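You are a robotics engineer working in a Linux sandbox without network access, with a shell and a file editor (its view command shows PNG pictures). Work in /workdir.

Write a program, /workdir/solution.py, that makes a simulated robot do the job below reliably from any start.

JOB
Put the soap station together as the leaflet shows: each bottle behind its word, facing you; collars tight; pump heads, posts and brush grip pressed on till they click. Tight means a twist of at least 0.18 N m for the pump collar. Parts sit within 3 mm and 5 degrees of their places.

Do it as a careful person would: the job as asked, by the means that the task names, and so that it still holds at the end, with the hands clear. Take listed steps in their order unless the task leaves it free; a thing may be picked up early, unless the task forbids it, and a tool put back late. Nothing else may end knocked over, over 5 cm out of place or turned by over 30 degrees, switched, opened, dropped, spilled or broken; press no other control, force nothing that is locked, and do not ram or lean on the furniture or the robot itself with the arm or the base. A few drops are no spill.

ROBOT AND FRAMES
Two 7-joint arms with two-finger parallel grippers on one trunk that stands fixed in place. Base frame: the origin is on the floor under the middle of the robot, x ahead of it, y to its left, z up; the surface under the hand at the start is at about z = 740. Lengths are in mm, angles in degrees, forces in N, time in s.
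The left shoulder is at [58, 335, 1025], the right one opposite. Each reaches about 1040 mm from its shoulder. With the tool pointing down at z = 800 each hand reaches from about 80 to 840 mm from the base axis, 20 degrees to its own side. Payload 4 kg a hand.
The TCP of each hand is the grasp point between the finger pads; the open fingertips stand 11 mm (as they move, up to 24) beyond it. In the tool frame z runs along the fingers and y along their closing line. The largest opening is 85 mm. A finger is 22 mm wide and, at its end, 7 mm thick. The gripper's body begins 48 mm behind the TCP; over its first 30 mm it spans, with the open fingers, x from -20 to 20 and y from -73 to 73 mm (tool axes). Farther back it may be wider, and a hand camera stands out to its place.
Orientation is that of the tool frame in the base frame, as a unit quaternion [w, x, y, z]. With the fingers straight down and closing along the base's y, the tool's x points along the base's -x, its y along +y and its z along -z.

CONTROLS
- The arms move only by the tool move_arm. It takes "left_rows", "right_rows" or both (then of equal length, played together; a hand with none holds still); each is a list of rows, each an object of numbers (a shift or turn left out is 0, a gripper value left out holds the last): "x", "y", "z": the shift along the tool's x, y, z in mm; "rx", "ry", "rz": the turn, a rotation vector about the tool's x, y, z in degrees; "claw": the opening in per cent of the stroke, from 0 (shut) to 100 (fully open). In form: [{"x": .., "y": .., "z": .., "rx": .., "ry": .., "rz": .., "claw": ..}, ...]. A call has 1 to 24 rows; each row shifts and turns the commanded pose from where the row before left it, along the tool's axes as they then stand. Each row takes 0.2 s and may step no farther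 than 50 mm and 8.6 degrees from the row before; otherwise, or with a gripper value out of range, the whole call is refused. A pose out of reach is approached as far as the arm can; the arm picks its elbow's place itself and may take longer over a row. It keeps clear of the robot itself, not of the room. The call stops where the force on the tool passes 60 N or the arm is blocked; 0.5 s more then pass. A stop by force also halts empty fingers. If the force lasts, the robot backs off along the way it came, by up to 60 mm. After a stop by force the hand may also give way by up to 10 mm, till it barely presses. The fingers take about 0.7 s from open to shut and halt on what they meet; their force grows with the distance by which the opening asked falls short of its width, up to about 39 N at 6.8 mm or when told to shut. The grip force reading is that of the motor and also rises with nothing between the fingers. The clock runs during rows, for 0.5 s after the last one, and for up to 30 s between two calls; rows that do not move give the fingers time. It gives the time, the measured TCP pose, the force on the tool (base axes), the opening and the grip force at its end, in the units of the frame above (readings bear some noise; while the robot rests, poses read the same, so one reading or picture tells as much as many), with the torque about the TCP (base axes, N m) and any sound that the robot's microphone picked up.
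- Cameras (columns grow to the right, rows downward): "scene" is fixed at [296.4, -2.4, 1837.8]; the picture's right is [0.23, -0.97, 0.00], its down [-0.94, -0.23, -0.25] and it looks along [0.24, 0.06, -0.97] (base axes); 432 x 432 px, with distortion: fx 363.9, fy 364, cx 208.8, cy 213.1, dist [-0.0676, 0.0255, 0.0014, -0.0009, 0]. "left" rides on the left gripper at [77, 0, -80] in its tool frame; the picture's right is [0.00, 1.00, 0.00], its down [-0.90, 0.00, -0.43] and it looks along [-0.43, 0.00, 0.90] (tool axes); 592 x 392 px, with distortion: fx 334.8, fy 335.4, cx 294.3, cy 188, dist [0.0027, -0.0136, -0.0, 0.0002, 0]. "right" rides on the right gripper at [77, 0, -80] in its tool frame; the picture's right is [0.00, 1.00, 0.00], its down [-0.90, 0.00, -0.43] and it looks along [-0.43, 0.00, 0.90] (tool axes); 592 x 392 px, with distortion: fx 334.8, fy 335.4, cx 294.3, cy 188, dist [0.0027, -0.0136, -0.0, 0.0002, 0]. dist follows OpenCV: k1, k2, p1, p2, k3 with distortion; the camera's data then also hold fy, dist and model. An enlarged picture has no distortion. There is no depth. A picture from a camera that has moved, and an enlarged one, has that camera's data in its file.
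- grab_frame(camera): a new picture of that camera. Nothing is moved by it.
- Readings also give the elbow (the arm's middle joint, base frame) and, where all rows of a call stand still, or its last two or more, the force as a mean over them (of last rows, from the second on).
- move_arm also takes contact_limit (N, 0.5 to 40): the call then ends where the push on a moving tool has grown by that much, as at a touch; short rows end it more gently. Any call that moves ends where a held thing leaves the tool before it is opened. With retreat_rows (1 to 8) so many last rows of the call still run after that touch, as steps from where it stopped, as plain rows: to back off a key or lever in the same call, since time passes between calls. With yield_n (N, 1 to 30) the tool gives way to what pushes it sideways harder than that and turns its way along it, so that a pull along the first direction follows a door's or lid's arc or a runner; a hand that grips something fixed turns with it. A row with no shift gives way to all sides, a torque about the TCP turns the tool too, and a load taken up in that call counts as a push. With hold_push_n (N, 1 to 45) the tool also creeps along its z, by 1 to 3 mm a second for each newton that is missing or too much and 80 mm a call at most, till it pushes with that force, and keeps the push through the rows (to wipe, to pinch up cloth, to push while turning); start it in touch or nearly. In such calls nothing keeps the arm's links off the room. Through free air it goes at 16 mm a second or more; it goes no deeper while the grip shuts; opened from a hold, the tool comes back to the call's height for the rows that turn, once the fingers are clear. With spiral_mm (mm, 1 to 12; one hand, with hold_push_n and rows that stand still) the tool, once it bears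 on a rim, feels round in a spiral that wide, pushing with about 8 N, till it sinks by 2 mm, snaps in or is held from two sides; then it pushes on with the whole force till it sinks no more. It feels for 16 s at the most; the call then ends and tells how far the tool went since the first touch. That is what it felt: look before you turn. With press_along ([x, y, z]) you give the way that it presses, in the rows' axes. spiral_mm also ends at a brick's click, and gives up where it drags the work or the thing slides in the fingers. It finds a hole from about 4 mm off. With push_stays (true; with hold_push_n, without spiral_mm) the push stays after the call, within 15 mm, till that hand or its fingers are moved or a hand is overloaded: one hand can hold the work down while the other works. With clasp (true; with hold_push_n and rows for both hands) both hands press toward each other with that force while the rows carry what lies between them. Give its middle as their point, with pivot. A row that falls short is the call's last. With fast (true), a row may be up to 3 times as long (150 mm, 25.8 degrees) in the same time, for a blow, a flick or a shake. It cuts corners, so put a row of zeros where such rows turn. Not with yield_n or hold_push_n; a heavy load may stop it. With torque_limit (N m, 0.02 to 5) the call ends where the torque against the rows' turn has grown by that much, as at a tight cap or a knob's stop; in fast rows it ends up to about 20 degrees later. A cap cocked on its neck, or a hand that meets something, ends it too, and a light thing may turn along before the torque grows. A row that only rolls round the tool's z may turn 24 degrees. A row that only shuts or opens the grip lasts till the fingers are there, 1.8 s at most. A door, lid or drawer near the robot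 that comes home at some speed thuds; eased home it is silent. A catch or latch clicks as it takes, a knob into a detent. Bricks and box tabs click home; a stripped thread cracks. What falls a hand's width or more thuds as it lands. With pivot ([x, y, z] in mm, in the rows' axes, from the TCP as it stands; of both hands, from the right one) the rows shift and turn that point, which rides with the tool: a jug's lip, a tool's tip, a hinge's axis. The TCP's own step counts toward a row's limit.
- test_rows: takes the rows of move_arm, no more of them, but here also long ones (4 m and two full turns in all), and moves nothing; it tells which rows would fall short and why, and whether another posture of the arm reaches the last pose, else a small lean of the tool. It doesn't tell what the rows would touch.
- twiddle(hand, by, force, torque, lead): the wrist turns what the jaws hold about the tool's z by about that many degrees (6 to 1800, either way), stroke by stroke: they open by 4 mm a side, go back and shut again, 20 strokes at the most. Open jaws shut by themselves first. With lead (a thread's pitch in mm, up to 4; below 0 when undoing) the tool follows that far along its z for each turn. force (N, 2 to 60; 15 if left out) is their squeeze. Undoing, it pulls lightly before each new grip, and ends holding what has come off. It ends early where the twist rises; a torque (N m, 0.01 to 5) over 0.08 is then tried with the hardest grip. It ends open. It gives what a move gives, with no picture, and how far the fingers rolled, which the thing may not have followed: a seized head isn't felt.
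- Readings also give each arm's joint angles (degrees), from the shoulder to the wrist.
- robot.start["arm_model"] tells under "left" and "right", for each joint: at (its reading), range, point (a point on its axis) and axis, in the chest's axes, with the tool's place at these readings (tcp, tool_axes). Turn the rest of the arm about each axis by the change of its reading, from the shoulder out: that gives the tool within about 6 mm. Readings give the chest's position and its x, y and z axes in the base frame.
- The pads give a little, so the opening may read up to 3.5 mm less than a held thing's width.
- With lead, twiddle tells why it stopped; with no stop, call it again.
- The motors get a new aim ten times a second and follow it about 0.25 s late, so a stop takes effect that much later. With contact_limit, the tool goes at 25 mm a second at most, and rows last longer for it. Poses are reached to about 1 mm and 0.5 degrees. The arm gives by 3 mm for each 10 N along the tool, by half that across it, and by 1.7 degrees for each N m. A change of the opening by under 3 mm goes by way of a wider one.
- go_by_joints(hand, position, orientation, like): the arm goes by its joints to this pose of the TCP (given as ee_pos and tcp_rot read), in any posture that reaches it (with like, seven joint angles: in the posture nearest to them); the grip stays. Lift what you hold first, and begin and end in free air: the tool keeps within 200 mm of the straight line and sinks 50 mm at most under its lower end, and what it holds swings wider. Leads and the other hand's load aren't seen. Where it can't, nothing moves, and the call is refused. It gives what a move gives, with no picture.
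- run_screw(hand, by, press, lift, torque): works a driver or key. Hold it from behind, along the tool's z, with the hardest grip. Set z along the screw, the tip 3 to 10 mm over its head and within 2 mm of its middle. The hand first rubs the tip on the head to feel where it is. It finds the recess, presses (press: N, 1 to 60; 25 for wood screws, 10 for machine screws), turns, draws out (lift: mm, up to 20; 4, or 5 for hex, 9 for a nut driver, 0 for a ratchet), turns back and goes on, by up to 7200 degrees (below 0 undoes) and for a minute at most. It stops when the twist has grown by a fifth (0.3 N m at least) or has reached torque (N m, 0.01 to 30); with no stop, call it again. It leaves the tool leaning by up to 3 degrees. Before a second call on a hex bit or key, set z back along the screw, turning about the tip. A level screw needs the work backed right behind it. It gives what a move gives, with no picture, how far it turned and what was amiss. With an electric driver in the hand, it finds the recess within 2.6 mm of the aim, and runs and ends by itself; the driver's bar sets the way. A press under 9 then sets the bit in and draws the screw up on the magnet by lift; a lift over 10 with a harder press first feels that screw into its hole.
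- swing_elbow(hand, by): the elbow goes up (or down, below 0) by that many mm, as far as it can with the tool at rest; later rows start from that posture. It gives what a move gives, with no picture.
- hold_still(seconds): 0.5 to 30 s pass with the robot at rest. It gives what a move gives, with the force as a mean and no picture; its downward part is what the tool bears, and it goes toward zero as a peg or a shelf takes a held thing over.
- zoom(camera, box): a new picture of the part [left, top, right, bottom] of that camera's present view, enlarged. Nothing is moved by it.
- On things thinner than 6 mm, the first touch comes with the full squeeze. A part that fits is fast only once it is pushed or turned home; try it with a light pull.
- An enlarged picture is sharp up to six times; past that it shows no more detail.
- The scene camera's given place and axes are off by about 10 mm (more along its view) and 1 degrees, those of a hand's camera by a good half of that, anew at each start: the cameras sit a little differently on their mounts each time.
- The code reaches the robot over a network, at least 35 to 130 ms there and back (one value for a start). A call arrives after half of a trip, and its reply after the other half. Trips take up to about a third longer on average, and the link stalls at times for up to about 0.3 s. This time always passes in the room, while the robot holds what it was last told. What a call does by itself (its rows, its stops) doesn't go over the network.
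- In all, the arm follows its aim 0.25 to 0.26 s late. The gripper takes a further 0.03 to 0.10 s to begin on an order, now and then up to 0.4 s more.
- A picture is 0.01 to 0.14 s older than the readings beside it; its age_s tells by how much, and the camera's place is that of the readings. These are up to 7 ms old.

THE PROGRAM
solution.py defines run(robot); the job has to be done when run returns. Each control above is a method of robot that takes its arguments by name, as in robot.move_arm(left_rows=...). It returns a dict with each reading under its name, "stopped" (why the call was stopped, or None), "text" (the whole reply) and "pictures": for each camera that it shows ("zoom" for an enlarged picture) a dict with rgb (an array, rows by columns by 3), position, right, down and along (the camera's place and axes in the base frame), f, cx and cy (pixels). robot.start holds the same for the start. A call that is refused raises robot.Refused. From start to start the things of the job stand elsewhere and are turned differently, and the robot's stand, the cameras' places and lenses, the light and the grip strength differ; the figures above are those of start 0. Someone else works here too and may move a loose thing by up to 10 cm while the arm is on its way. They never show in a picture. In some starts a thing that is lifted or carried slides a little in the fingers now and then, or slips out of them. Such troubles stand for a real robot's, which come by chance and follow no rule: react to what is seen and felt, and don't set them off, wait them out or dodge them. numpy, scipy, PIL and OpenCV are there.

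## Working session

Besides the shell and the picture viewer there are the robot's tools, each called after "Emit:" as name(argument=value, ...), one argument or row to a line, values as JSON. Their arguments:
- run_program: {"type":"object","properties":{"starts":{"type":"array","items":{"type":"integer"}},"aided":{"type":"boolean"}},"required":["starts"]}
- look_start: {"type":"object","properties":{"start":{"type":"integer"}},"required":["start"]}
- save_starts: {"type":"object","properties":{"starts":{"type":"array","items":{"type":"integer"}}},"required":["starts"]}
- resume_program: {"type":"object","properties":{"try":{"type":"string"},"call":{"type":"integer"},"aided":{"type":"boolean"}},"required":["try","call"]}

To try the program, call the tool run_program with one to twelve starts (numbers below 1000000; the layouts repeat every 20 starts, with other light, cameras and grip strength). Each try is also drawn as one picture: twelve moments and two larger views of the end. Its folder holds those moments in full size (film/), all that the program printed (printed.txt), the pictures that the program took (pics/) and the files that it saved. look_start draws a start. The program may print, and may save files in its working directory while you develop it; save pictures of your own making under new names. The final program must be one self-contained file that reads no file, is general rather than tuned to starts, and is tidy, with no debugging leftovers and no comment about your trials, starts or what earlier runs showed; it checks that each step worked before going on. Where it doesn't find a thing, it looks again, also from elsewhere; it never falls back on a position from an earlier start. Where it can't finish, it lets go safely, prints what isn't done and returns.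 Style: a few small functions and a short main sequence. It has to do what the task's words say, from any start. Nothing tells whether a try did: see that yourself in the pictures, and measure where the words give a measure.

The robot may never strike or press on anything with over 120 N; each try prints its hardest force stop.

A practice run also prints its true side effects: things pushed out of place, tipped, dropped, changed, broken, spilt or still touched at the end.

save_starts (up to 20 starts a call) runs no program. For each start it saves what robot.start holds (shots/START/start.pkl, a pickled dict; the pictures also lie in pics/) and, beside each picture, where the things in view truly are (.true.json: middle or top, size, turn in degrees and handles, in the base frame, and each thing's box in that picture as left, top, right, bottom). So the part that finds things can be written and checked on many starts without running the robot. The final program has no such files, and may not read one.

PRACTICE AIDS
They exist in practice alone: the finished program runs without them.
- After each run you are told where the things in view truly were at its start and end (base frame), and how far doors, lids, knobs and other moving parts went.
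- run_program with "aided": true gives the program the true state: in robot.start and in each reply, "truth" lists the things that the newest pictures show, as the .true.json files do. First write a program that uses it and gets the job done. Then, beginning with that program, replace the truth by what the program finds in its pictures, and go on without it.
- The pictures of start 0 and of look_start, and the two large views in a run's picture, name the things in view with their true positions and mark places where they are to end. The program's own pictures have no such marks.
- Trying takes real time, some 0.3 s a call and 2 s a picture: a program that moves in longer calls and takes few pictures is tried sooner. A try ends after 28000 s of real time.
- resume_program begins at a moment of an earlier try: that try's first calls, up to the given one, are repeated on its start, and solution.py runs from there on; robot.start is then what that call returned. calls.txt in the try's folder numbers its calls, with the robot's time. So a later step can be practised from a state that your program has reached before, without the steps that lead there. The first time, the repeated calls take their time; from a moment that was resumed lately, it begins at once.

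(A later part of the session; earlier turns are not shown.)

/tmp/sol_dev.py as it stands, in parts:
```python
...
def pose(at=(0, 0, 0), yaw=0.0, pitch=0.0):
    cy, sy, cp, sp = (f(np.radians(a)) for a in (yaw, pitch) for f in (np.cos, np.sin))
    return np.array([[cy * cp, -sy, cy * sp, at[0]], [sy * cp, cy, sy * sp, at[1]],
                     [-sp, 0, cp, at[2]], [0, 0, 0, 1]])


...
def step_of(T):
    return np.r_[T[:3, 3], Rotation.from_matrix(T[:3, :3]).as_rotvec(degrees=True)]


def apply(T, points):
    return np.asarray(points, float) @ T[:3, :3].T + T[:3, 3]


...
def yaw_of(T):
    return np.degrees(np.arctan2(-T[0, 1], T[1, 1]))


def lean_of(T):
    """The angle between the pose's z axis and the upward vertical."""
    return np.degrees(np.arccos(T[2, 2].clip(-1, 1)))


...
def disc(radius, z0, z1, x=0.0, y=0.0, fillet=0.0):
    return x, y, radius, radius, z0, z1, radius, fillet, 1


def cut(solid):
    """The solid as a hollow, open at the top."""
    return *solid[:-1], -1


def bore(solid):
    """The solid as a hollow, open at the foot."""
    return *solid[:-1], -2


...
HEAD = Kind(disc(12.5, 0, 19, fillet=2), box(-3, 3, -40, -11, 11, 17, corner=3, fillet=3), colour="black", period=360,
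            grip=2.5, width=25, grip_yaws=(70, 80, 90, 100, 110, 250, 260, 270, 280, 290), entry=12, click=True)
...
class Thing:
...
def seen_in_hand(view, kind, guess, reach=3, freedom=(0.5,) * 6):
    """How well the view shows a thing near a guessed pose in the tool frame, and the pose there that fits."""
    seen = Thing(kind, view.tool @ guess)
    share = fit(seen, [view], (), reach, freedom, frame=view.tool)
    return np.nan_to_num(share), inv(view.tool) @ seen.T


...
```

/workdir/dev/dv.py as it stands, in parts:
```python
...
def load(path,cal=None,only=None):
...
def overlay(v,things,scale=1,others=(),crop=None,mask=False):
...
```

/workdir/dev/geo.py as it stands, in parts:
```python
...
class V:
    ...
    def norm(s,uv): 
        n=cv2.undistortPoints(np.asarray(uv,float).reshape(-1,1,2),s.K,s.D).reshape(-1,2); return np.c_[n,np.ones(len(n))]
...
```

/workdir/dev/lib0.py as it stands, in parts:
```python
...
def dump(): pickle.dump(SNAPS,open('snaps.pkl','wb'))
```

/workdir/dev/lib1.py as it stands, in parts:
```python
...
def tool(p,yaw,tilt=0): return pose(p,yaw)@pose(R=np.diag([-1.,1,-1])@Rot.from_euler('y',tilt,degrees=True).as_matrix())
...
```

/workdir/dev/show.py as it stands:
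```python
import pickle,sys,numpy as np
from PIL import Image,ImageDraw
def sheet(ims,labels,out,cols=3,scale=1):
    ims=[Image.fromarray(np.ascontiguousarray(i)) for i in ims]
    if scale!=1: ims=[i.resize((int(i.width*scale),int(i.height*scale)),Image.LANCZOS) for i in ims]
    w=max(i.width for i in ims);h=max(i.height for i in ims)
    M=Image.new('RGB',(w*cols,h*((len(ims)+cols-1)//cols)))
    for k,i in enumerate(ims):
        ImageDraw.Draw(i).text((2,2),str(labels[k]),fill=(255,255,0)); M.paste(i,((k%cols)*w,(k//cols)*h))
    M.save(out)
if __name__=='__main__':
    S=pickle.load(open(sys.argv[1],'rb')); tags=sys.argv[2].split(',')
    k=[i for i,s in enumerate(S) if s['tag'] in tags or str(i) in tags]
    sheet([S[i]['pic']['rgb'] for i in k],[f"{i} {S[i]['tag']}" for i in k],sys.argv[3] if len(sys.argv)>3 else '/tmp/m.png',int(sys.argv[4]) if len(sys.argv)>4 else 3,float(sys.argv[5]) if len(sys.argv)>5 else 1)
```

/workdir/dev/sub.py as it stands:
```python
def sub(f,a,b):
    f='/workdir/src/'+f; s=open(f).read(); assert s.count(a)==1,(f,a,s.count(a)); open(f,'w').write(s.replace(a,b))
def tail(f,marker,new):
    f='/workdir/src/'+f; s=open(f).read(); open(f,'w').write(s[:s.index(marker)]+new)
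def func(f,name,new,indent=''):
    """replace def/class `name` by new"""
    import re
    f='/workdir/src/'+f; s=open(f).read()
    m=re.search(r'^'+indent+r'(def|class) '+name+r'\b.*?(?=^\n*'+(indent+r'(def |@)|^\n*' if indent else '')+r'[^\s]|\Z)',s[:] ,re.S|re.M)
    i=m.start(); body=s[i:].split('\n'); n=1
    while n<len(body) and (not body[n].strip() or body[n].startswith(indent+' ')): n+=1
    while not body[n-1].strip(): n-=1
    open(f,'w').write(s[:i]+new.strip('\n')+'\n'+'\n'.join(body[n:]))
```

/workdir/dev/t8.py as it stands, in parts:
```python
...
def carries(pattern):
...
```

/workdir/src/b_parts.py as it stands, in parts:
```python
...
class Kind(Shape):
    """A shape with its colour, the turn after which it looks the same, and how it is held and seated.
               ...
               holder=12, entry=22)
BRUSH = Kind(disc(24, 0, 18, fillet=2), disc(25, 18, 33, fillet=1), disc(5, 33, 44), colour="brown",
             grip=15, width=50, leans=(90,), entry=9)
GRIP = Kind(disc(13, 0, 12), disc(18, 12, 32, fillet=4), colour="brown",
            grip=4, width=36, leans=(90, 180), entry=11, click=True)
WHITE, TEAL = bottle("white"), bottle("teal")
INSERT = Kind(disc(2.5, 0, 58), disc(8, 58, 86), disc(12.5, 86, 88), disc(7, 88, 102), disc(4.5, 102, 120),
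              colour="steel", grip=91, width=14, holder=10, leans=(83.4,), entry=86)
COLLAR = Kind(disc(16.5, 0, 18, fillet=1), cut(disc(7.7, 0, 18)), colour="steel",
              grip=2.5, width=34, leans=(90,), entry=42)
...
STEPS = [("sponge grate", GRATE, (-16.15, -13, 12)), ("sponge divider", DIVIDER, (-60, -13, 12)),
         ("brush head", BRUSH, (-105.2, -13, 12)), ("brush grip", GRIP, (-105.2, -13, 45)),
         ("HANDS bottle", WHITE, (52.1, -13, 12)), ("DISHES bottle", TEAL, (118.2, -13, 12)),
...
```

```bash
cd /workdir && python - <<'E'
import sys; sys.path.insert(0,'dev')
from sub import *
sub('b_parts.py','''BRUSH = Kind(disc(24, 0, 18, fillet=2), disc(25, 18, 33, fillet=1), disc(5, 33, 44), colour="brown",''','''BRUSH = Kind(disc(24.5, 0, 18, fillet=1), disc(25, 18, 34, fillet=2), disc(5, 34, 43.5, fillet=1), colour="brown",''')
sub('b_parts.py','disc(18, 12, 32, fillet=4)','disc(18, 12, 32, fillet=5.7)')
sub('b_parts.py','disc(2.5, 0, 58), disc(8, 58, 86)','disc(2.7, 0, 62), disc(8, 62, 86)')
sub('b_parts.py','disc(16.5, 0, 18, fillet=1), cut(disc(7.7, 0, 18))','disc(16.5, 0, 18, fillet=1), bore(disc(14, 0, 14.5)), cut(disc(7.7, 14.5, 18))')
sub('b_parts.py','(-105.2, -13, 45)','(-105.2, -13, 46)')
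E
cat > dev/t11.py <<'E'
# offline slide estimation: writes /tmp/slides_N.pk
import sys; sys.path.insert(0,'/workdir/dev')
from t8 import *
import itertools
def est(a,b,kind,held0,down):
    base=seen_in_hand(a,kind,held0,5,(1,.5,1,.5,1,1))
    out={}
    free=(2,0.5,3,0.5,2,2)
    c=[seen_in_hand(b,kind,pose(d*down)@held0,8,free) for d in range(0,30,3)]
    c+=[seen_in_hand(b,kind,pose(3*down,pitch=p)@held0,8,free) for p in (-6,6)]
    out['c']=[(s,h,seen_in_hand(a,kind,h)[0]) for s,h in c]
    out['a0']=seen_in_hand(a,kind,held0); out['b0']=seen_in_hand(b,kind,held0); out['afit']=seen_in_hand(a,kind,held0,8,free)
    return out
res=[]
for path,cs in itertools.groupby(carries(sys.argv[1]),key=lambda c:c['path']):
    cs=list(cs); V,_=load(path,'run',{c[k] for c in cs for k in 'ab'})
    for c in cs:
        a,b=V[c['a']],V[c['b']]; held0=inv(a.tool)@c['T0']
        c.update(est(a,b,c['kind'],held0,-b.tool[2,:3]),held0=held0,tool=b.tool); c.pop('kind'); res.append(c)
pickle.dump(res,open(sys.argv[2],'wb'))
E
time (python dev/t11.py '017_start?[0-3]' /tmp/sl1.pk & python dev/t11.py '017_start?[4-9]' /tmp/sl2.pk; wait)
```

```text
real	1m45.586s
user	3m5.898s
sys	0m3.377s
```

```bash
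cd /workdir && cat > dev/t12.py <<'E'
import sys; sys.path.insert(0,'/workdir/dev')
from dv import *
R=sum((pickle.load(open(f,'rb')) for f in sys.argv[1:]),[])
for c in R:
    k=getattr(sol_dev,c['name']); mid=(0,0,k.height/2); Rm=c['tool'][:3,:3]
    s,h,sa=max(c['c'],key=lambda w:w[0]); d=Rm@(apply(h,mid)-apply(c['held0'],mid)); rot=step_of(h@inv(c['held0']))[3:]
    da=Rm@(apply(c['afit'][1],mid)-apply(c['held0'],mid)); ra=step_of(c['afit'][1]@inv(c['held0']))[3:]
    gain,loss=s-c['b0'][0],c['a0'][0]-sa
    real=norm(c['true'][:3])>2.4 or abs(c['true'][3])>2.5 or c['true'][4]>2
    if real or (gain>.15 and loss>.03) or gain>.3:
        print(c['run'][-2:],'%4d'%c['t'],c['name'][:5].ljust(5),'REAL' if real else '    ','true',c['true'].round(0),'est',d.round(1),'p%.0f y%.0f'%(rot[1],rot[2]),'| a',da.round(1),'p%.0f'%ra[1],'| s%.2f g%.2f l%.2f a0 %.2f af %.2f'%(s,gain,loss,c['a0'][0],c['afit'][0]),c['touches'][-1:])
print(len(R))
E
python dev/t12.py /tmp/sl1.pk /tmp/sl2.pk | sed 's/  */ /g; s/\[ /[/g'
```

```text
83 350 GRIP true [-1. 0. 1. -0. 0.] est [-0.6 0.9 0.6] p-0 y0 | a [-0.6 0.8 0.7] p-0 | s1.00 g0.73 l-0.61 a0 0.36 af 0.98 ['0.8']
83 627 COLLA true [-0. 1. 1. 0. 0.] est [0. -0.6 1.9] p1 y0 | a [-0.4 0.3 0.2] p-0 | s0.94 g0.27 l0.09 a0 0.91 af 0.91 ['0.8']
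83 771 HEAD REAL true [2. -2. -1. -1. 1.] est [-0.7 0.3 -2. ] p0 y1 | a [-0.1 0.4 -0.1] p0 | s0.72 g0.06 l0.08 a0 0.84 af 0.85 ['0.7']
90 264 WHITE REAL true [-0. -2. -1. -0. 1.] est [-1.3 -0.3 0.2] p0 y0 | a [-1.2 -0.4 0.7] p-0 | s0.71 g0.09 l-0.18 a0 0.57 af 0.74 ['0.4']
90 512 COLLA true [0. -0. -0. -0. 0.] est [0. -0.8 0.9] p1 y0 | a [-0.9 -0.3 -0.6] p-1 | s0.74 g0.15 l0.05 a0 0.80 af 0.88 ['0.6']
90 704 HEAD REAL true [3. 0. 1. -0. 0.] est [-0.5 0.5 -0.5] p1 y0 | a [-0.2 0.4 -0.3] p1 | s0.81 g0.06 l0.00 a0 0.82 af 0.81 ['0.4']
91 156 DIVID true [-0. -1. 0. -0. 0.] est [-0.4 -0.8 -23.3] p-0 y-0 | a [-0.8 -0.3 -0.7] p-0 | s0.81 g0.31 l-0.04 a0 0.57 af 0.58 ['0.']
91 515 COLLA REAL true [0. 0. -3. 0. 1.] est [-0.5 -2. -1.1] p0 y0 | a [-0.7 -0.2 0.7] p-0 | s0.82 g0.61 l0.56 a0 0.94 af 0.90 ['4.4']
92 373 COLLA true [0. -1. 0. -0. 0.] est [0.5 -0.6 1.6] p0 y0 | a [-0.5 -1.2 0.5] p0 | s0.73 g0.30 l-0.39 a0 0.40 af 0.89 ['0.9']
92 489 COLLA true [0. -1. -0. 0. 0.] est [0.4 -1.2 2.5] p1 y0 | a [0.5 -0.1 0.1] p-1 | s0.74 g0.30 l0.16 a0 0.89 af 0.89 ['0.7']
92 608 HEAD REAL true [1. -2. -1. -0. 0.] est [0.5 -0.2 0.5] p0 y-0 | a [0.4 -0.2 0.3] p1 | s0.85 g0.02 l-0.00 a0 0.81 af 0.85 ['0.4']
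93 252 GRATE REAL true [1. 0. -2. -0. 0.] est [-0.7 -0.3 -2.9] p-2 y0 | a [-0.8 -0.2 -1. ] p-1 | s0.65 g0.22 l0.00 a0 0.63 af 0.63 ['2.8']
93 277 DIVID REAL true [1. -1. -19. -0. 4.] est [-0. 0.2 -24. ] p0 y-0 | a [-0.6 0.1 -0.8] p-0 | s0.94 g0.63 l0.09 a0 0.83 af 0.93 ['38.1']
93 328 DIVID REAL true [1. -1. -19. -1. 4.] est [-0.2 0.3 -23.9] p-0 y0 | a [-0.6 0.1 -0.8] p-0 | s0.94 g0.94 l0.34 a0 0.83 af 0.93 ['-1.4']
93 439 GRIP true [-0. -0. -0. -0. 1.] est [0. -1.5 -0.2] p-0 y-0 | a [0.1 -1.3 0. ] p-0 | s0.96 g0.54 l-0.66 a0 0.30 af 0.89 ['32.5']
93 475 GRIP true [-1. 1. -0. -0. 0.] est [-0.5 -1.4 -0.1] p-0 y-0 | a [-0.4 -1.2 0. ] p-0 | s0.98 g0.60 l-0.66 a0 0.30 af 0.89 ['-0.']
93 526 GRIP REAL true [0. -0. -3. -0. 0.] est [-0.5 0.5 -2.5] p-0 y0 | a [-0.5 0.4 0.1] p-0 | s0.95 g0.51 l0.72 a0 0.95 af 0.95 ['-0.8']
93 704 COLLA true [2. -0. -0. -0. 0.] est [0.3 -0.6 1.3] p1 y0 | a [-0.5 0.3 -0.7] p-1 | s0.90 g0.15 l0.12 a0 0.87 af 0.91 ['1.1']
93 952 HEAD REAL true [1. -2. 1. 6. 0.] est [-0.8 -0.1 -0.2] p-0 y1 | a [-0.4 0. 0.4] p-0 | s0.68 g0.08 l0.03 a0 0.83 af 0.85 ['0.6']
84 284 DIVID true [-0. 0. 0. 1. 0.] est [1.5 0.6 -5.3] p1 y-1 | a [0. 0.3 0.3] p0 | s0.95 g0.43 l-0.31 a0 0.56 af 0.95 ['-0.3']
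84 568 COLLA true [0. -1. -0. 0. 0.] est [0.8 -0. 1.9] p-0 y-0 | a [0. -0.4 1.2] p0 | s0.69 g0.37 l-0.37 a0 0.35 af 0.86 ['0.7']
94 214 BRUSH REAL true [1. 2. -2. 0. 3.] est [-0.2 2.7 -2.6] p1 y0 | a [-0.3 0.6 -0. ] p1 | s0.68 g0.23 l0.07 a0 0.72 af 0.75 ['3.9']
95 132 GRATE REAL true [0. 0. -4. -0. 0.] est [-0.6 0.1 -4.3] p-2 y-0 | a [-0.8 0.2 -1. ] p-1 | s0.65 g0.23 l0.21 a0 0.64 af 0.65 ['0.9']
95 185 BRUSH REAL true [1. -3. -3. 0. 3.] est [1. -2.1 -2.3] p0 y0 | a [0.2 -0.1 0.1] p0 | s0.65 g0.18 l0.15 a0 0.79 af 0.78 ['4.6']
95 245 BRUSH REAL true [-1. -3. -2. 0. 2.] est [-0.5 -2.6 -2.9] p1 y-0 | a [0.1 -0.2 0.1] p0 | s0.72 g0.25 l0.19 a0 0.79 af 0.78 ['3.4']
96 321 GRATE REAL true [0. -1. -6. -0. 0.] est [-0.3 0.3 -6.6] p-1 y-0 | a [-0.4 0.2 -0.6] p-1 | s0.66 g0.24 l0.34 a0 0.66 af 0.64 ['-0.3']
96 698 COLLA REAL true [-4. -0. 2. -0. 1.] est [-1.2 -0.3 -8.8] p0 y0 | a [-0.7 -0.2 -0.7] p-1 | s0.29 g0.12 l0.57 a0 0.93 af 0.93 ['7.9']
96 766 COLLA REAL true [-4. -3. 2. 0. 17.] est [1.6 1.5 -21.4] p1 y0 | a [-0.3 -0.4 -0.9] p-1 | s0.35 g0.28 l0.93 a0 0.93 af 0.93 ['-2.']
96 1078 RAIL true [-0. 0. 0. -1. 0.] est [-1.2 0.4 1.5] p0 y0 | a [-1. 0.3 1.1] p0 | s0.90 g0.68 l-0.17 a0 0.78 af 0.81 ['0.3']
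97 753 POST REAL true [-3. 2. 8. 0. 12.] est [-1.1 1. -20.6] p-1 y-0 | a [0.3 -0.5 -0.1] p0 | s0.60 g0.26 l0.09 a0 0.49 af 0.51 ['-4.3']
97 850 POST REAL true [1. -1. 0. -0. 90.] est [0.8 -0. 0.3] p0 y-0 | a [0.7 0.4 0.9] p1 | s0.94 g0.01 l-0.04 a0 0.92 af 0.99 ['0.']
97 903 POST REAL true [-1. -0. -2. 0. 1.] est [-0.6 -0.3 -0.4] p-0 y1 | a [-0.6 -0.1 -0.1] p1 | s0.83 g-0.00 l-0.02 a0 0.61 af 0.65 ['1.1']
97 937 RAIL REAL true [-0. 1. -2. 1. 1.] est [-0.8 0.1 -2.2] p1 y-0 | a [-0.6 0.1 0.8] p-0 | s0.97 g0.10 l0.06 a0 0.92 af 0.94 ['2.4']
174
```

```bash
cd /workdir && cat > dev/t13.py <<'E'
import sys; sys.path.insert(0,'/workdir/dev')
from dv import *
R=sum((pickle.load(open(f,'rb')) for f in glob.glob('/tmp/sl[12].pk')),[]); ims=[];lab=[]
for a in sys.argv[1:]:
    run,t=a.split(':'); c=[c for c in R if c['run'].endswith(run) and abs(c['t']-float(t))<2][0]; k=getattr(sol_dev,c['name'])
    V,_=load(c['path'],'run',{c['a'],c['b']}); s,h,sa=max(c['c'],key=lambda w:w[0])
    for v,hh,l in ((V[c['a']],c['held0'],'sight'),(V[c['b']],c['held0'],'later, old pose')):
        im=overlay(v,[Thing(k,v.tool@hh)],1.5); ims.append(im[120:,220:660]); lab.append(a+' '+l)
sheet(ims,lab,'/tmp/m.png',4)
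E
python dev/t13.py 96:698 96:766 91:156 93:277; python dev/lg.py 017_start96 680 775 'touch [3-9]|touch 1[0-4]'
```

```text
687 FIT refit COLLAR 0.66 [440.9 242.7 749. ] yaw -1.0 tilt 0.0 | off [0.9 -0.3 0. ] true yaw 101.00 tilt 0
698 FIT hand COLLAR 0.46 [577.7 -41.6 921.8] yaw -27.9 tilt 16.5 | off [-4.3 -0.6 -5.2] true yaw 71.00 tilt 1
698 slide [-3.3 0.2 1.3 -0.2 -16.4 -0.8] 0.27 0.60
698 SLID
698 FIT refit WHITE 0.76 [586.3 -37.9 807. ] yaw -89.1 tilt 0.0 | off [0.3 0.1 0. ] true yaw -89.00 tilt 0
708 r [584. -37.6 891.4] F [0.3 -0.2 -0.2] w 32.90 ["TOUCH's line, as far along as the tool got"]
708 touch 0 [0.2 0.6 8. ]
710 r [583.9 -37.4 891.5] F [-0.5 -0.2 0.4] w 32.90 ["TOUCH's line, as far along as the tool got"]
710 touch 1 [0.2 0.8 8.1]
713 r [584.4 -38.2 891.5] F [-0.7 -0.4 0.3] w 32.90 ["TOUCH's line, as far along as the tool got"]
713 touch 2 [0.7 0. 8.1]
717 r [582.7 -38.7 891.5] F [-0.2 0.6 0.7] w 32.90 ["TOUCH's line, as far along as the tool got"]
720 r [582.5 -36.3 891.2] F [-1.1 -0.4 0.2] w 32.90 ["TOUCH's line, as far along as the tool got"]
724 r [585.8 -36.5 891.5] F [-0.4 -0.6 0.2] w 32.90 ["TOUCH's line, as far along as the tool got"]
727 r [583.8 -35.9 891.3] F [0.2 0. 1. ] w 32.90 ["TOUCH's line, as far along as the tool got"]
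731 r [584. -39.4 891.2] F [-0.2 0.4 0.8] w 32.90 ["TOUCH's line, as far along as the tool got"]
734 r [585.7 -38.3 891.3] F [-0.7 -0.6 0.4] w 32.90 ["TOUCH's line, as far along as the tool got"]
738 r [582. -37.7 891.3] F [-0.9 -0.1 1.6] w 32.90 ["TOUCH's line, as far along as the tool got"]
741 r [585.1 -37.3 891.6] F [-1.3 0.5 0.4] w 32.90 ["TOUCH's line, as far along as the tool got"]
745 r [585.2 -39.5 891.4] F [1.4 1. 1.1] w 32.90 ["TOUCH's line, as far along as the tool got"]
748 r [584.6 -35.5 891.2] F [0.2 -0.1 0.5] w 32.90 ["TOUCH's line, as far along as the tool got"]
752 r [583.1 -37.1 891.1] F [-0.2 0.2 0.9] w 32.90 ["TOUCH's line, as far along as the tool got"]
755 r [582. -39.6 891.2] F [0.5 -0.4 0.4] w 32.90 ["TOUCH's line, as far along as the tool got"]
759 r [583.2 -35.2 891.3] F [-0.2 -0.4 0.5] w 32.90 ["TOUCH's line, as far along as the tool got"]
759 touch 15 [-0.5 2.8 7.9]
760 LOST COLLAR
766 FIT hand COLLAR 0.63 [444.7 245.2 812. ] yaw 0.4 tilt 20.6 | off [0.7 1.2 -6. ] true yaw 99.00 tilt 17
766 slide [-3.2 -0. -0.6 0. 20.3 0. ] 0.14 -0.12
```

View /tmp/m.png

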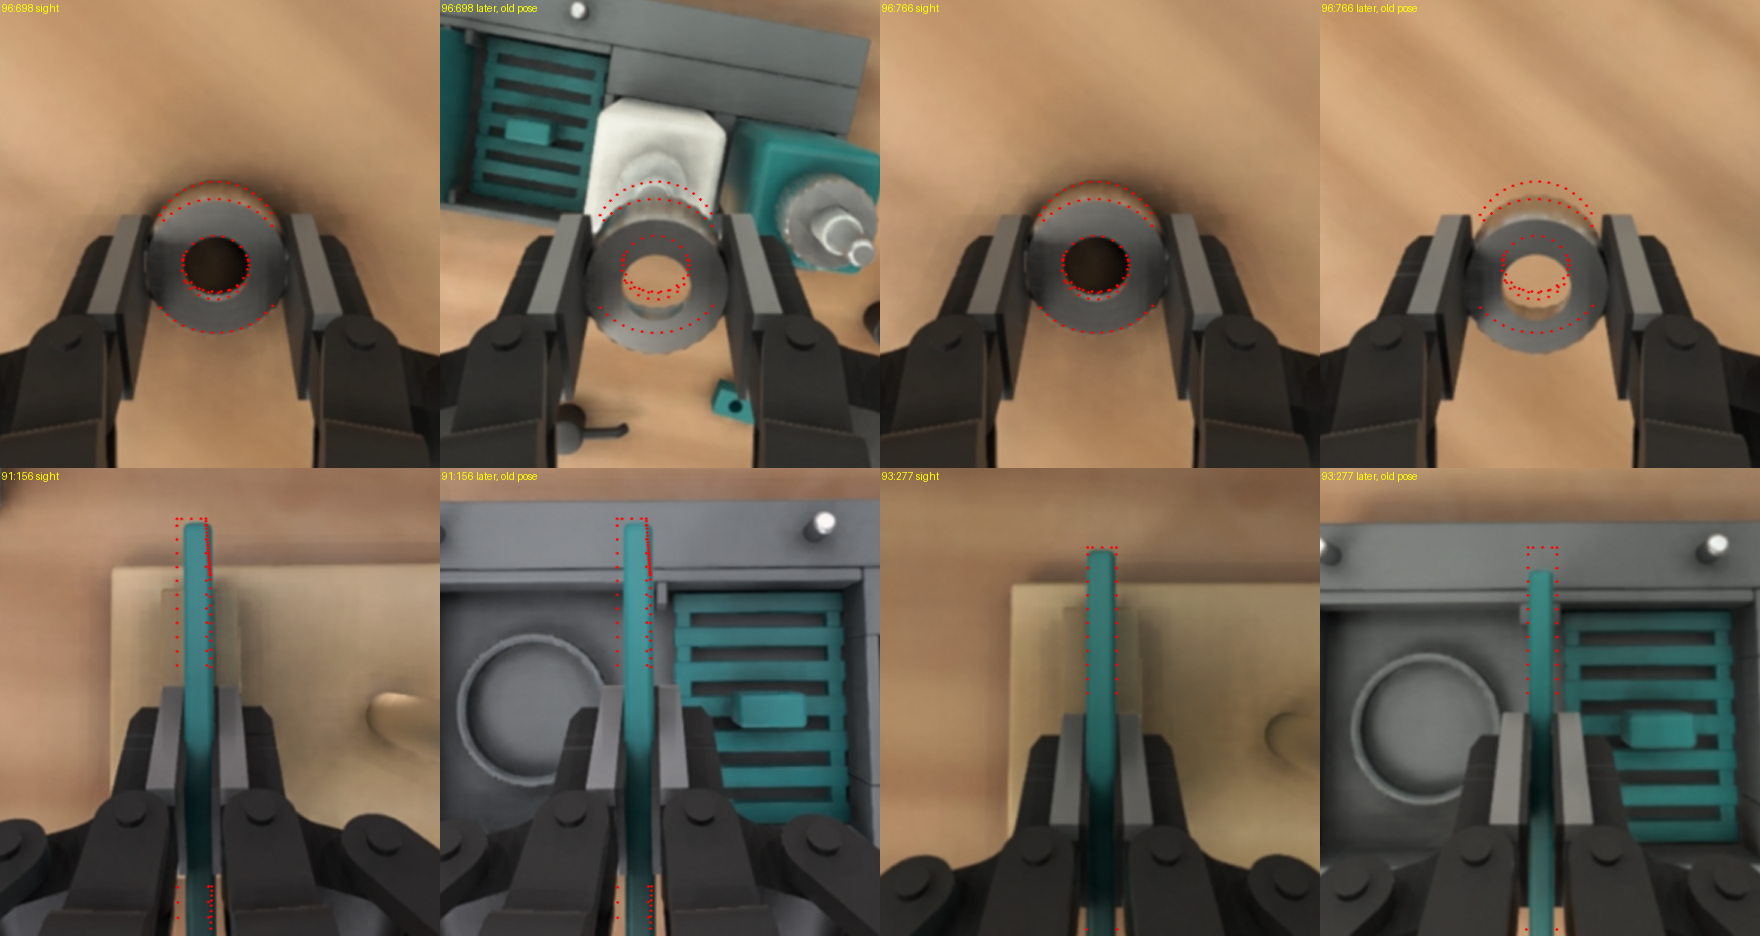

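```bash
cd /workdir && cat > dev/t11.py <<'E'
# offline slide estimation: writes /tmp/slides_N.pk
import sys; sys.path.insert(0,'/workdir/dev')
from t8 import *
import itertools
def est(a,b,kind,held0,down):
    free=(2,0.5,2,0.5,2,1.5)
    sa,before=seen_in_hand(a,kind,held0,5,free)
    starts=[pose(d*down+(x,0,0)) for d in range(0,28,4) for x in (-5,0,5)]+[pose(2*down,pitch=p) for p in (-10,-5,5,10)]
    c=[seen_in_hand(b,kind,s@before,8,free) for s in starts]
    return dict(c=[(s,h,seen_in_hand(a,kind,h)[0]) for s,h in c],sa=seen_in_hand(a,kind,before)[0],before=before,sb=seen_in_hand(b,kind,before)[0])
res=[]
for path,cs in itertools.groupby(carries(sys.argv[1]),key=lambda c:c['path']):
    cs=list(cs); V,_=load(path,'run',{c[k] for c in cs for k in 'ab'})
    for c in cs:
        a,b=V[c['a']],V[c['b']]; k=c['kind']; held0=inv(a.tool)@c['T0']
        if k.period and lean_of(c['T0'])<5:
            y=yaw_of(inv(held0)); held0=held0@pose(yaw=y-round(y/10)*10)
        held0[1,3]-=apply(held0,(*k.grip_at,k.grip+6))[1]
        c.update(est(a,b,k,held0,-b.tool[2,:3]),held0=held0,tool=b.tool); c.pop('kind'); res.append(c)
pickle.dump(res,open(sys.argv[2],'wb'))
E
cat > dev/t12.py <<'E'
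import sys; sys.path.insert(0,'/workdir/dev')
from dv import *
R=sum((pickle.load(open(f,'rb')) for f in sys.argv[1:]),[])
for c in R:
    k=getattr(sol_dev,c['name']); mid=(0,0,k.height/2); Rm=c['tool'][:3,:3]
    s,h,sa=max(c['c'],key=lambda w:w[0]-np.abs(step_of(w[1]@inv(c['before'])))@[.004,.004,.004,.01,.01,.01]); d=Rm@(apply(h,mid)-apply(c['before'],mid)); rot=step_of(h@inv(c['before']))[3:]
    da=Rm@(apply(c['before'],mid)-apply(c['held0'],mid))
    gain,loss=s-c['sb'],c['sa']-sa
    real=(norm(c['true'][:3])>2.4 or abs(c['true'][3])>2.5 or c['true'][4]>2) and k is not HEAD
    if real or (gain>.1 and loss>.02) or gain>.2:
        print(c['run'][-2:],'%4d'%c['t'],c['name'][:5].ljust(5),'REAL' if real else '    ','true',c['true'].round(0),'est',d.round(1),'p%.0f y%.0f'%(rot[1],rot[2]),'| s%.2f g%.2f l%.2f a %.2f'%(s,gain,loss,c['sa']),c['touches'][-1:])
print(len(R))
E
time (python dev/t11.py '017_start?[0-3]' /tmp/sl1.pk & python dev/t11.py '017_start?[4-9]' /tmp/sl2.pk; wait); python dev/t12.py /tmp/sl1.pk /tmp/sl2.pk | sed 's/  */ /g; s/\[ /[/g'
```

```text
83 627 COLLA true [-0. 1. 1. 0. 0.] est [0.4 -0.8 1.5] p2 y-0 | s0.87 g0.20 l0.10 a 0.91 ['0.8']
90 264 WHITE REAL true [-0. -2. -1. -0. 1.] est [-0. -0. -0.3] p0 y0 | s0.72 g-0.01 l-0.00 a 0.76 ['0.4']
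90 512 COLLA true [0. -0. -0. -0. 0.] est [0.7 -0.5 1.2] p2 y0 | s0.82 g0.21 l0.16 a 0.87 ['0.6']
91 515 COLLA REAL true [0. 0. -3. 0. 1.] est [0.2 -2.1 -1.4] p0 y-0 | s0.94 g0.69 l0.55 a 0.93 ['4.4']
92 489 COLLA true [0. -1. -0. 0. 0.] est [0. -0.9 1.8] p2 y-0 | s0.74 g0.30 l0.17 a 0.91 ['0.7']
93 252 GRATE REAL true [1. 0. -2. -0. 0.] est [0.1 -0.1 -1.9] p-1 y0 | s0.66 g0.15 l0.01 a 0.64 ['2.8']
93 277 DIVID REAL true [1. -1. -19. -0. 4.] est [-1.1 0. -16.6] p-0 y-0 | s0.93 g0.59 l0.31 a 0.93 ['38.1']
93 328 DIVID REAL true [1. -1. -19. -1. 4.] est [-1.2 -0. -16.6] p-1 y-0 | s0.90 g0.90 l0.28 a 0.93 ['-1.4']
93 526 GRIP REAL true [0. -0. -3. -0. 0.] est [-0. 0. -2.5] p-0 y-0 | s0.98 g0.63 l0.77 a 1.00 ['-0.8']
93 1027 POST true [1. -0. -2. 0. 0.] est [-1.3 -1.8 -4.4] p1 y0 | s0.89 g0.15 l0.17 a 0.86 ['1.8']
94 214 BRUSH REAL true [1. 2. -2. 0. 3.] est [-0. 2.6 -3.2] p1 y0 | s0.69 g0.22 l0.15 a 0.77 ['3.9']
95 132 GRATE REAL true [0. 0. -4. -0. 0.] est [-0.5 -0.1 -4.8] p-1 y-0 | s0.71 g0.25 l0.19 a 0.66 ['0.9']
95 185 BRUSH REAL true [1. -3. -3. 0. 3.] est [0.8 -1.9 -2.2] p0 y0 | s0.66 g0.10 l0.17 a 0.80 ['4.6']
95 245 BRUSH REAL true [-1. -3. -2. 0. 2.] est [-0.6 -2.5 -3.1] p0 y-0 | s0.73 g0.26 l0.25 a 0.80 ['3.4']
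96 321 GRATE REAL true [0. -1. -6. -0. 0.] est [0. -0. -5.9] p-0 y-0 | s0.68 g0.21 l0.33 a 0.64 ['-0.3']
96 698 COLLA REAL true [-4. -0. 2. -0. 1.] est [-3.9 -0.8 1.3] p0 y-0 | s0.58 g0.45 l0.68 a 0.93 ['7.9']
96 766 COLLA REAL true [-4. -3. 2. 0. 17.] est [-3.2 -2.5 0.7] p1 y0 | s0.57 g0.57 l0.69 a 0.93 ['-2.']
97 348 INSER true [-1. -0. 0. 0. 1.] est [0.7 0. -0.5] p1 y1 | s0.64 g0.11 l0.04 a 0.41 ['-0.1']
97 510 COLLA true [1. -1. -0. 0. 0.] est [0.6 0.7 1.1] p3 y0 | s0.77 g0.19 l0.14 a 0.88 ['0.4']
97 689 HEAD true [0. -2. 0. -0. 0.] est [0.1 -0.5 0.3] p-0 y-1 | s0.78 g0.32 l-0.11 a 0.66 ['0.9']
97 727 POST true [-0. 1. -0. -0. 1.] est [0.3 0. -4.1] p1 y0 | s0.77 g0.17 l0.05 a 0.64 ['-8.1']
97 753 POST REAL true [-3. 2. 8. 0. 12.] est [2.1 -1.6 -2.3] p-3 y0 | s0.72 g0.30 l0.18 a 0.64 ['-4.3']
97 850 POST REAL true [1. -1. 0. -0. 90.] est [0.1 -0.4 -0.5] p-0 y0 | s0.97 g-0.01 l0.00 a 1.00 ['0.']
97 903 POST REAL true [-1. -0. -2. 0. 1.] est [0.4 -0.3 -0.3] p-0 y-0 | s0.86 g0.06 l0.05 a 0.65 ['1.1']
97 937 RAIL REAL true [-0. 1. -2. 1. 1.] est [-0.2 -0.1 -3. ] p1 y-0 | s0.97 g0.02 l0.04 a 0.96 ['2.4']
174
real	6m52.509s
user	11m14.408s
sys	0m5.193s
```

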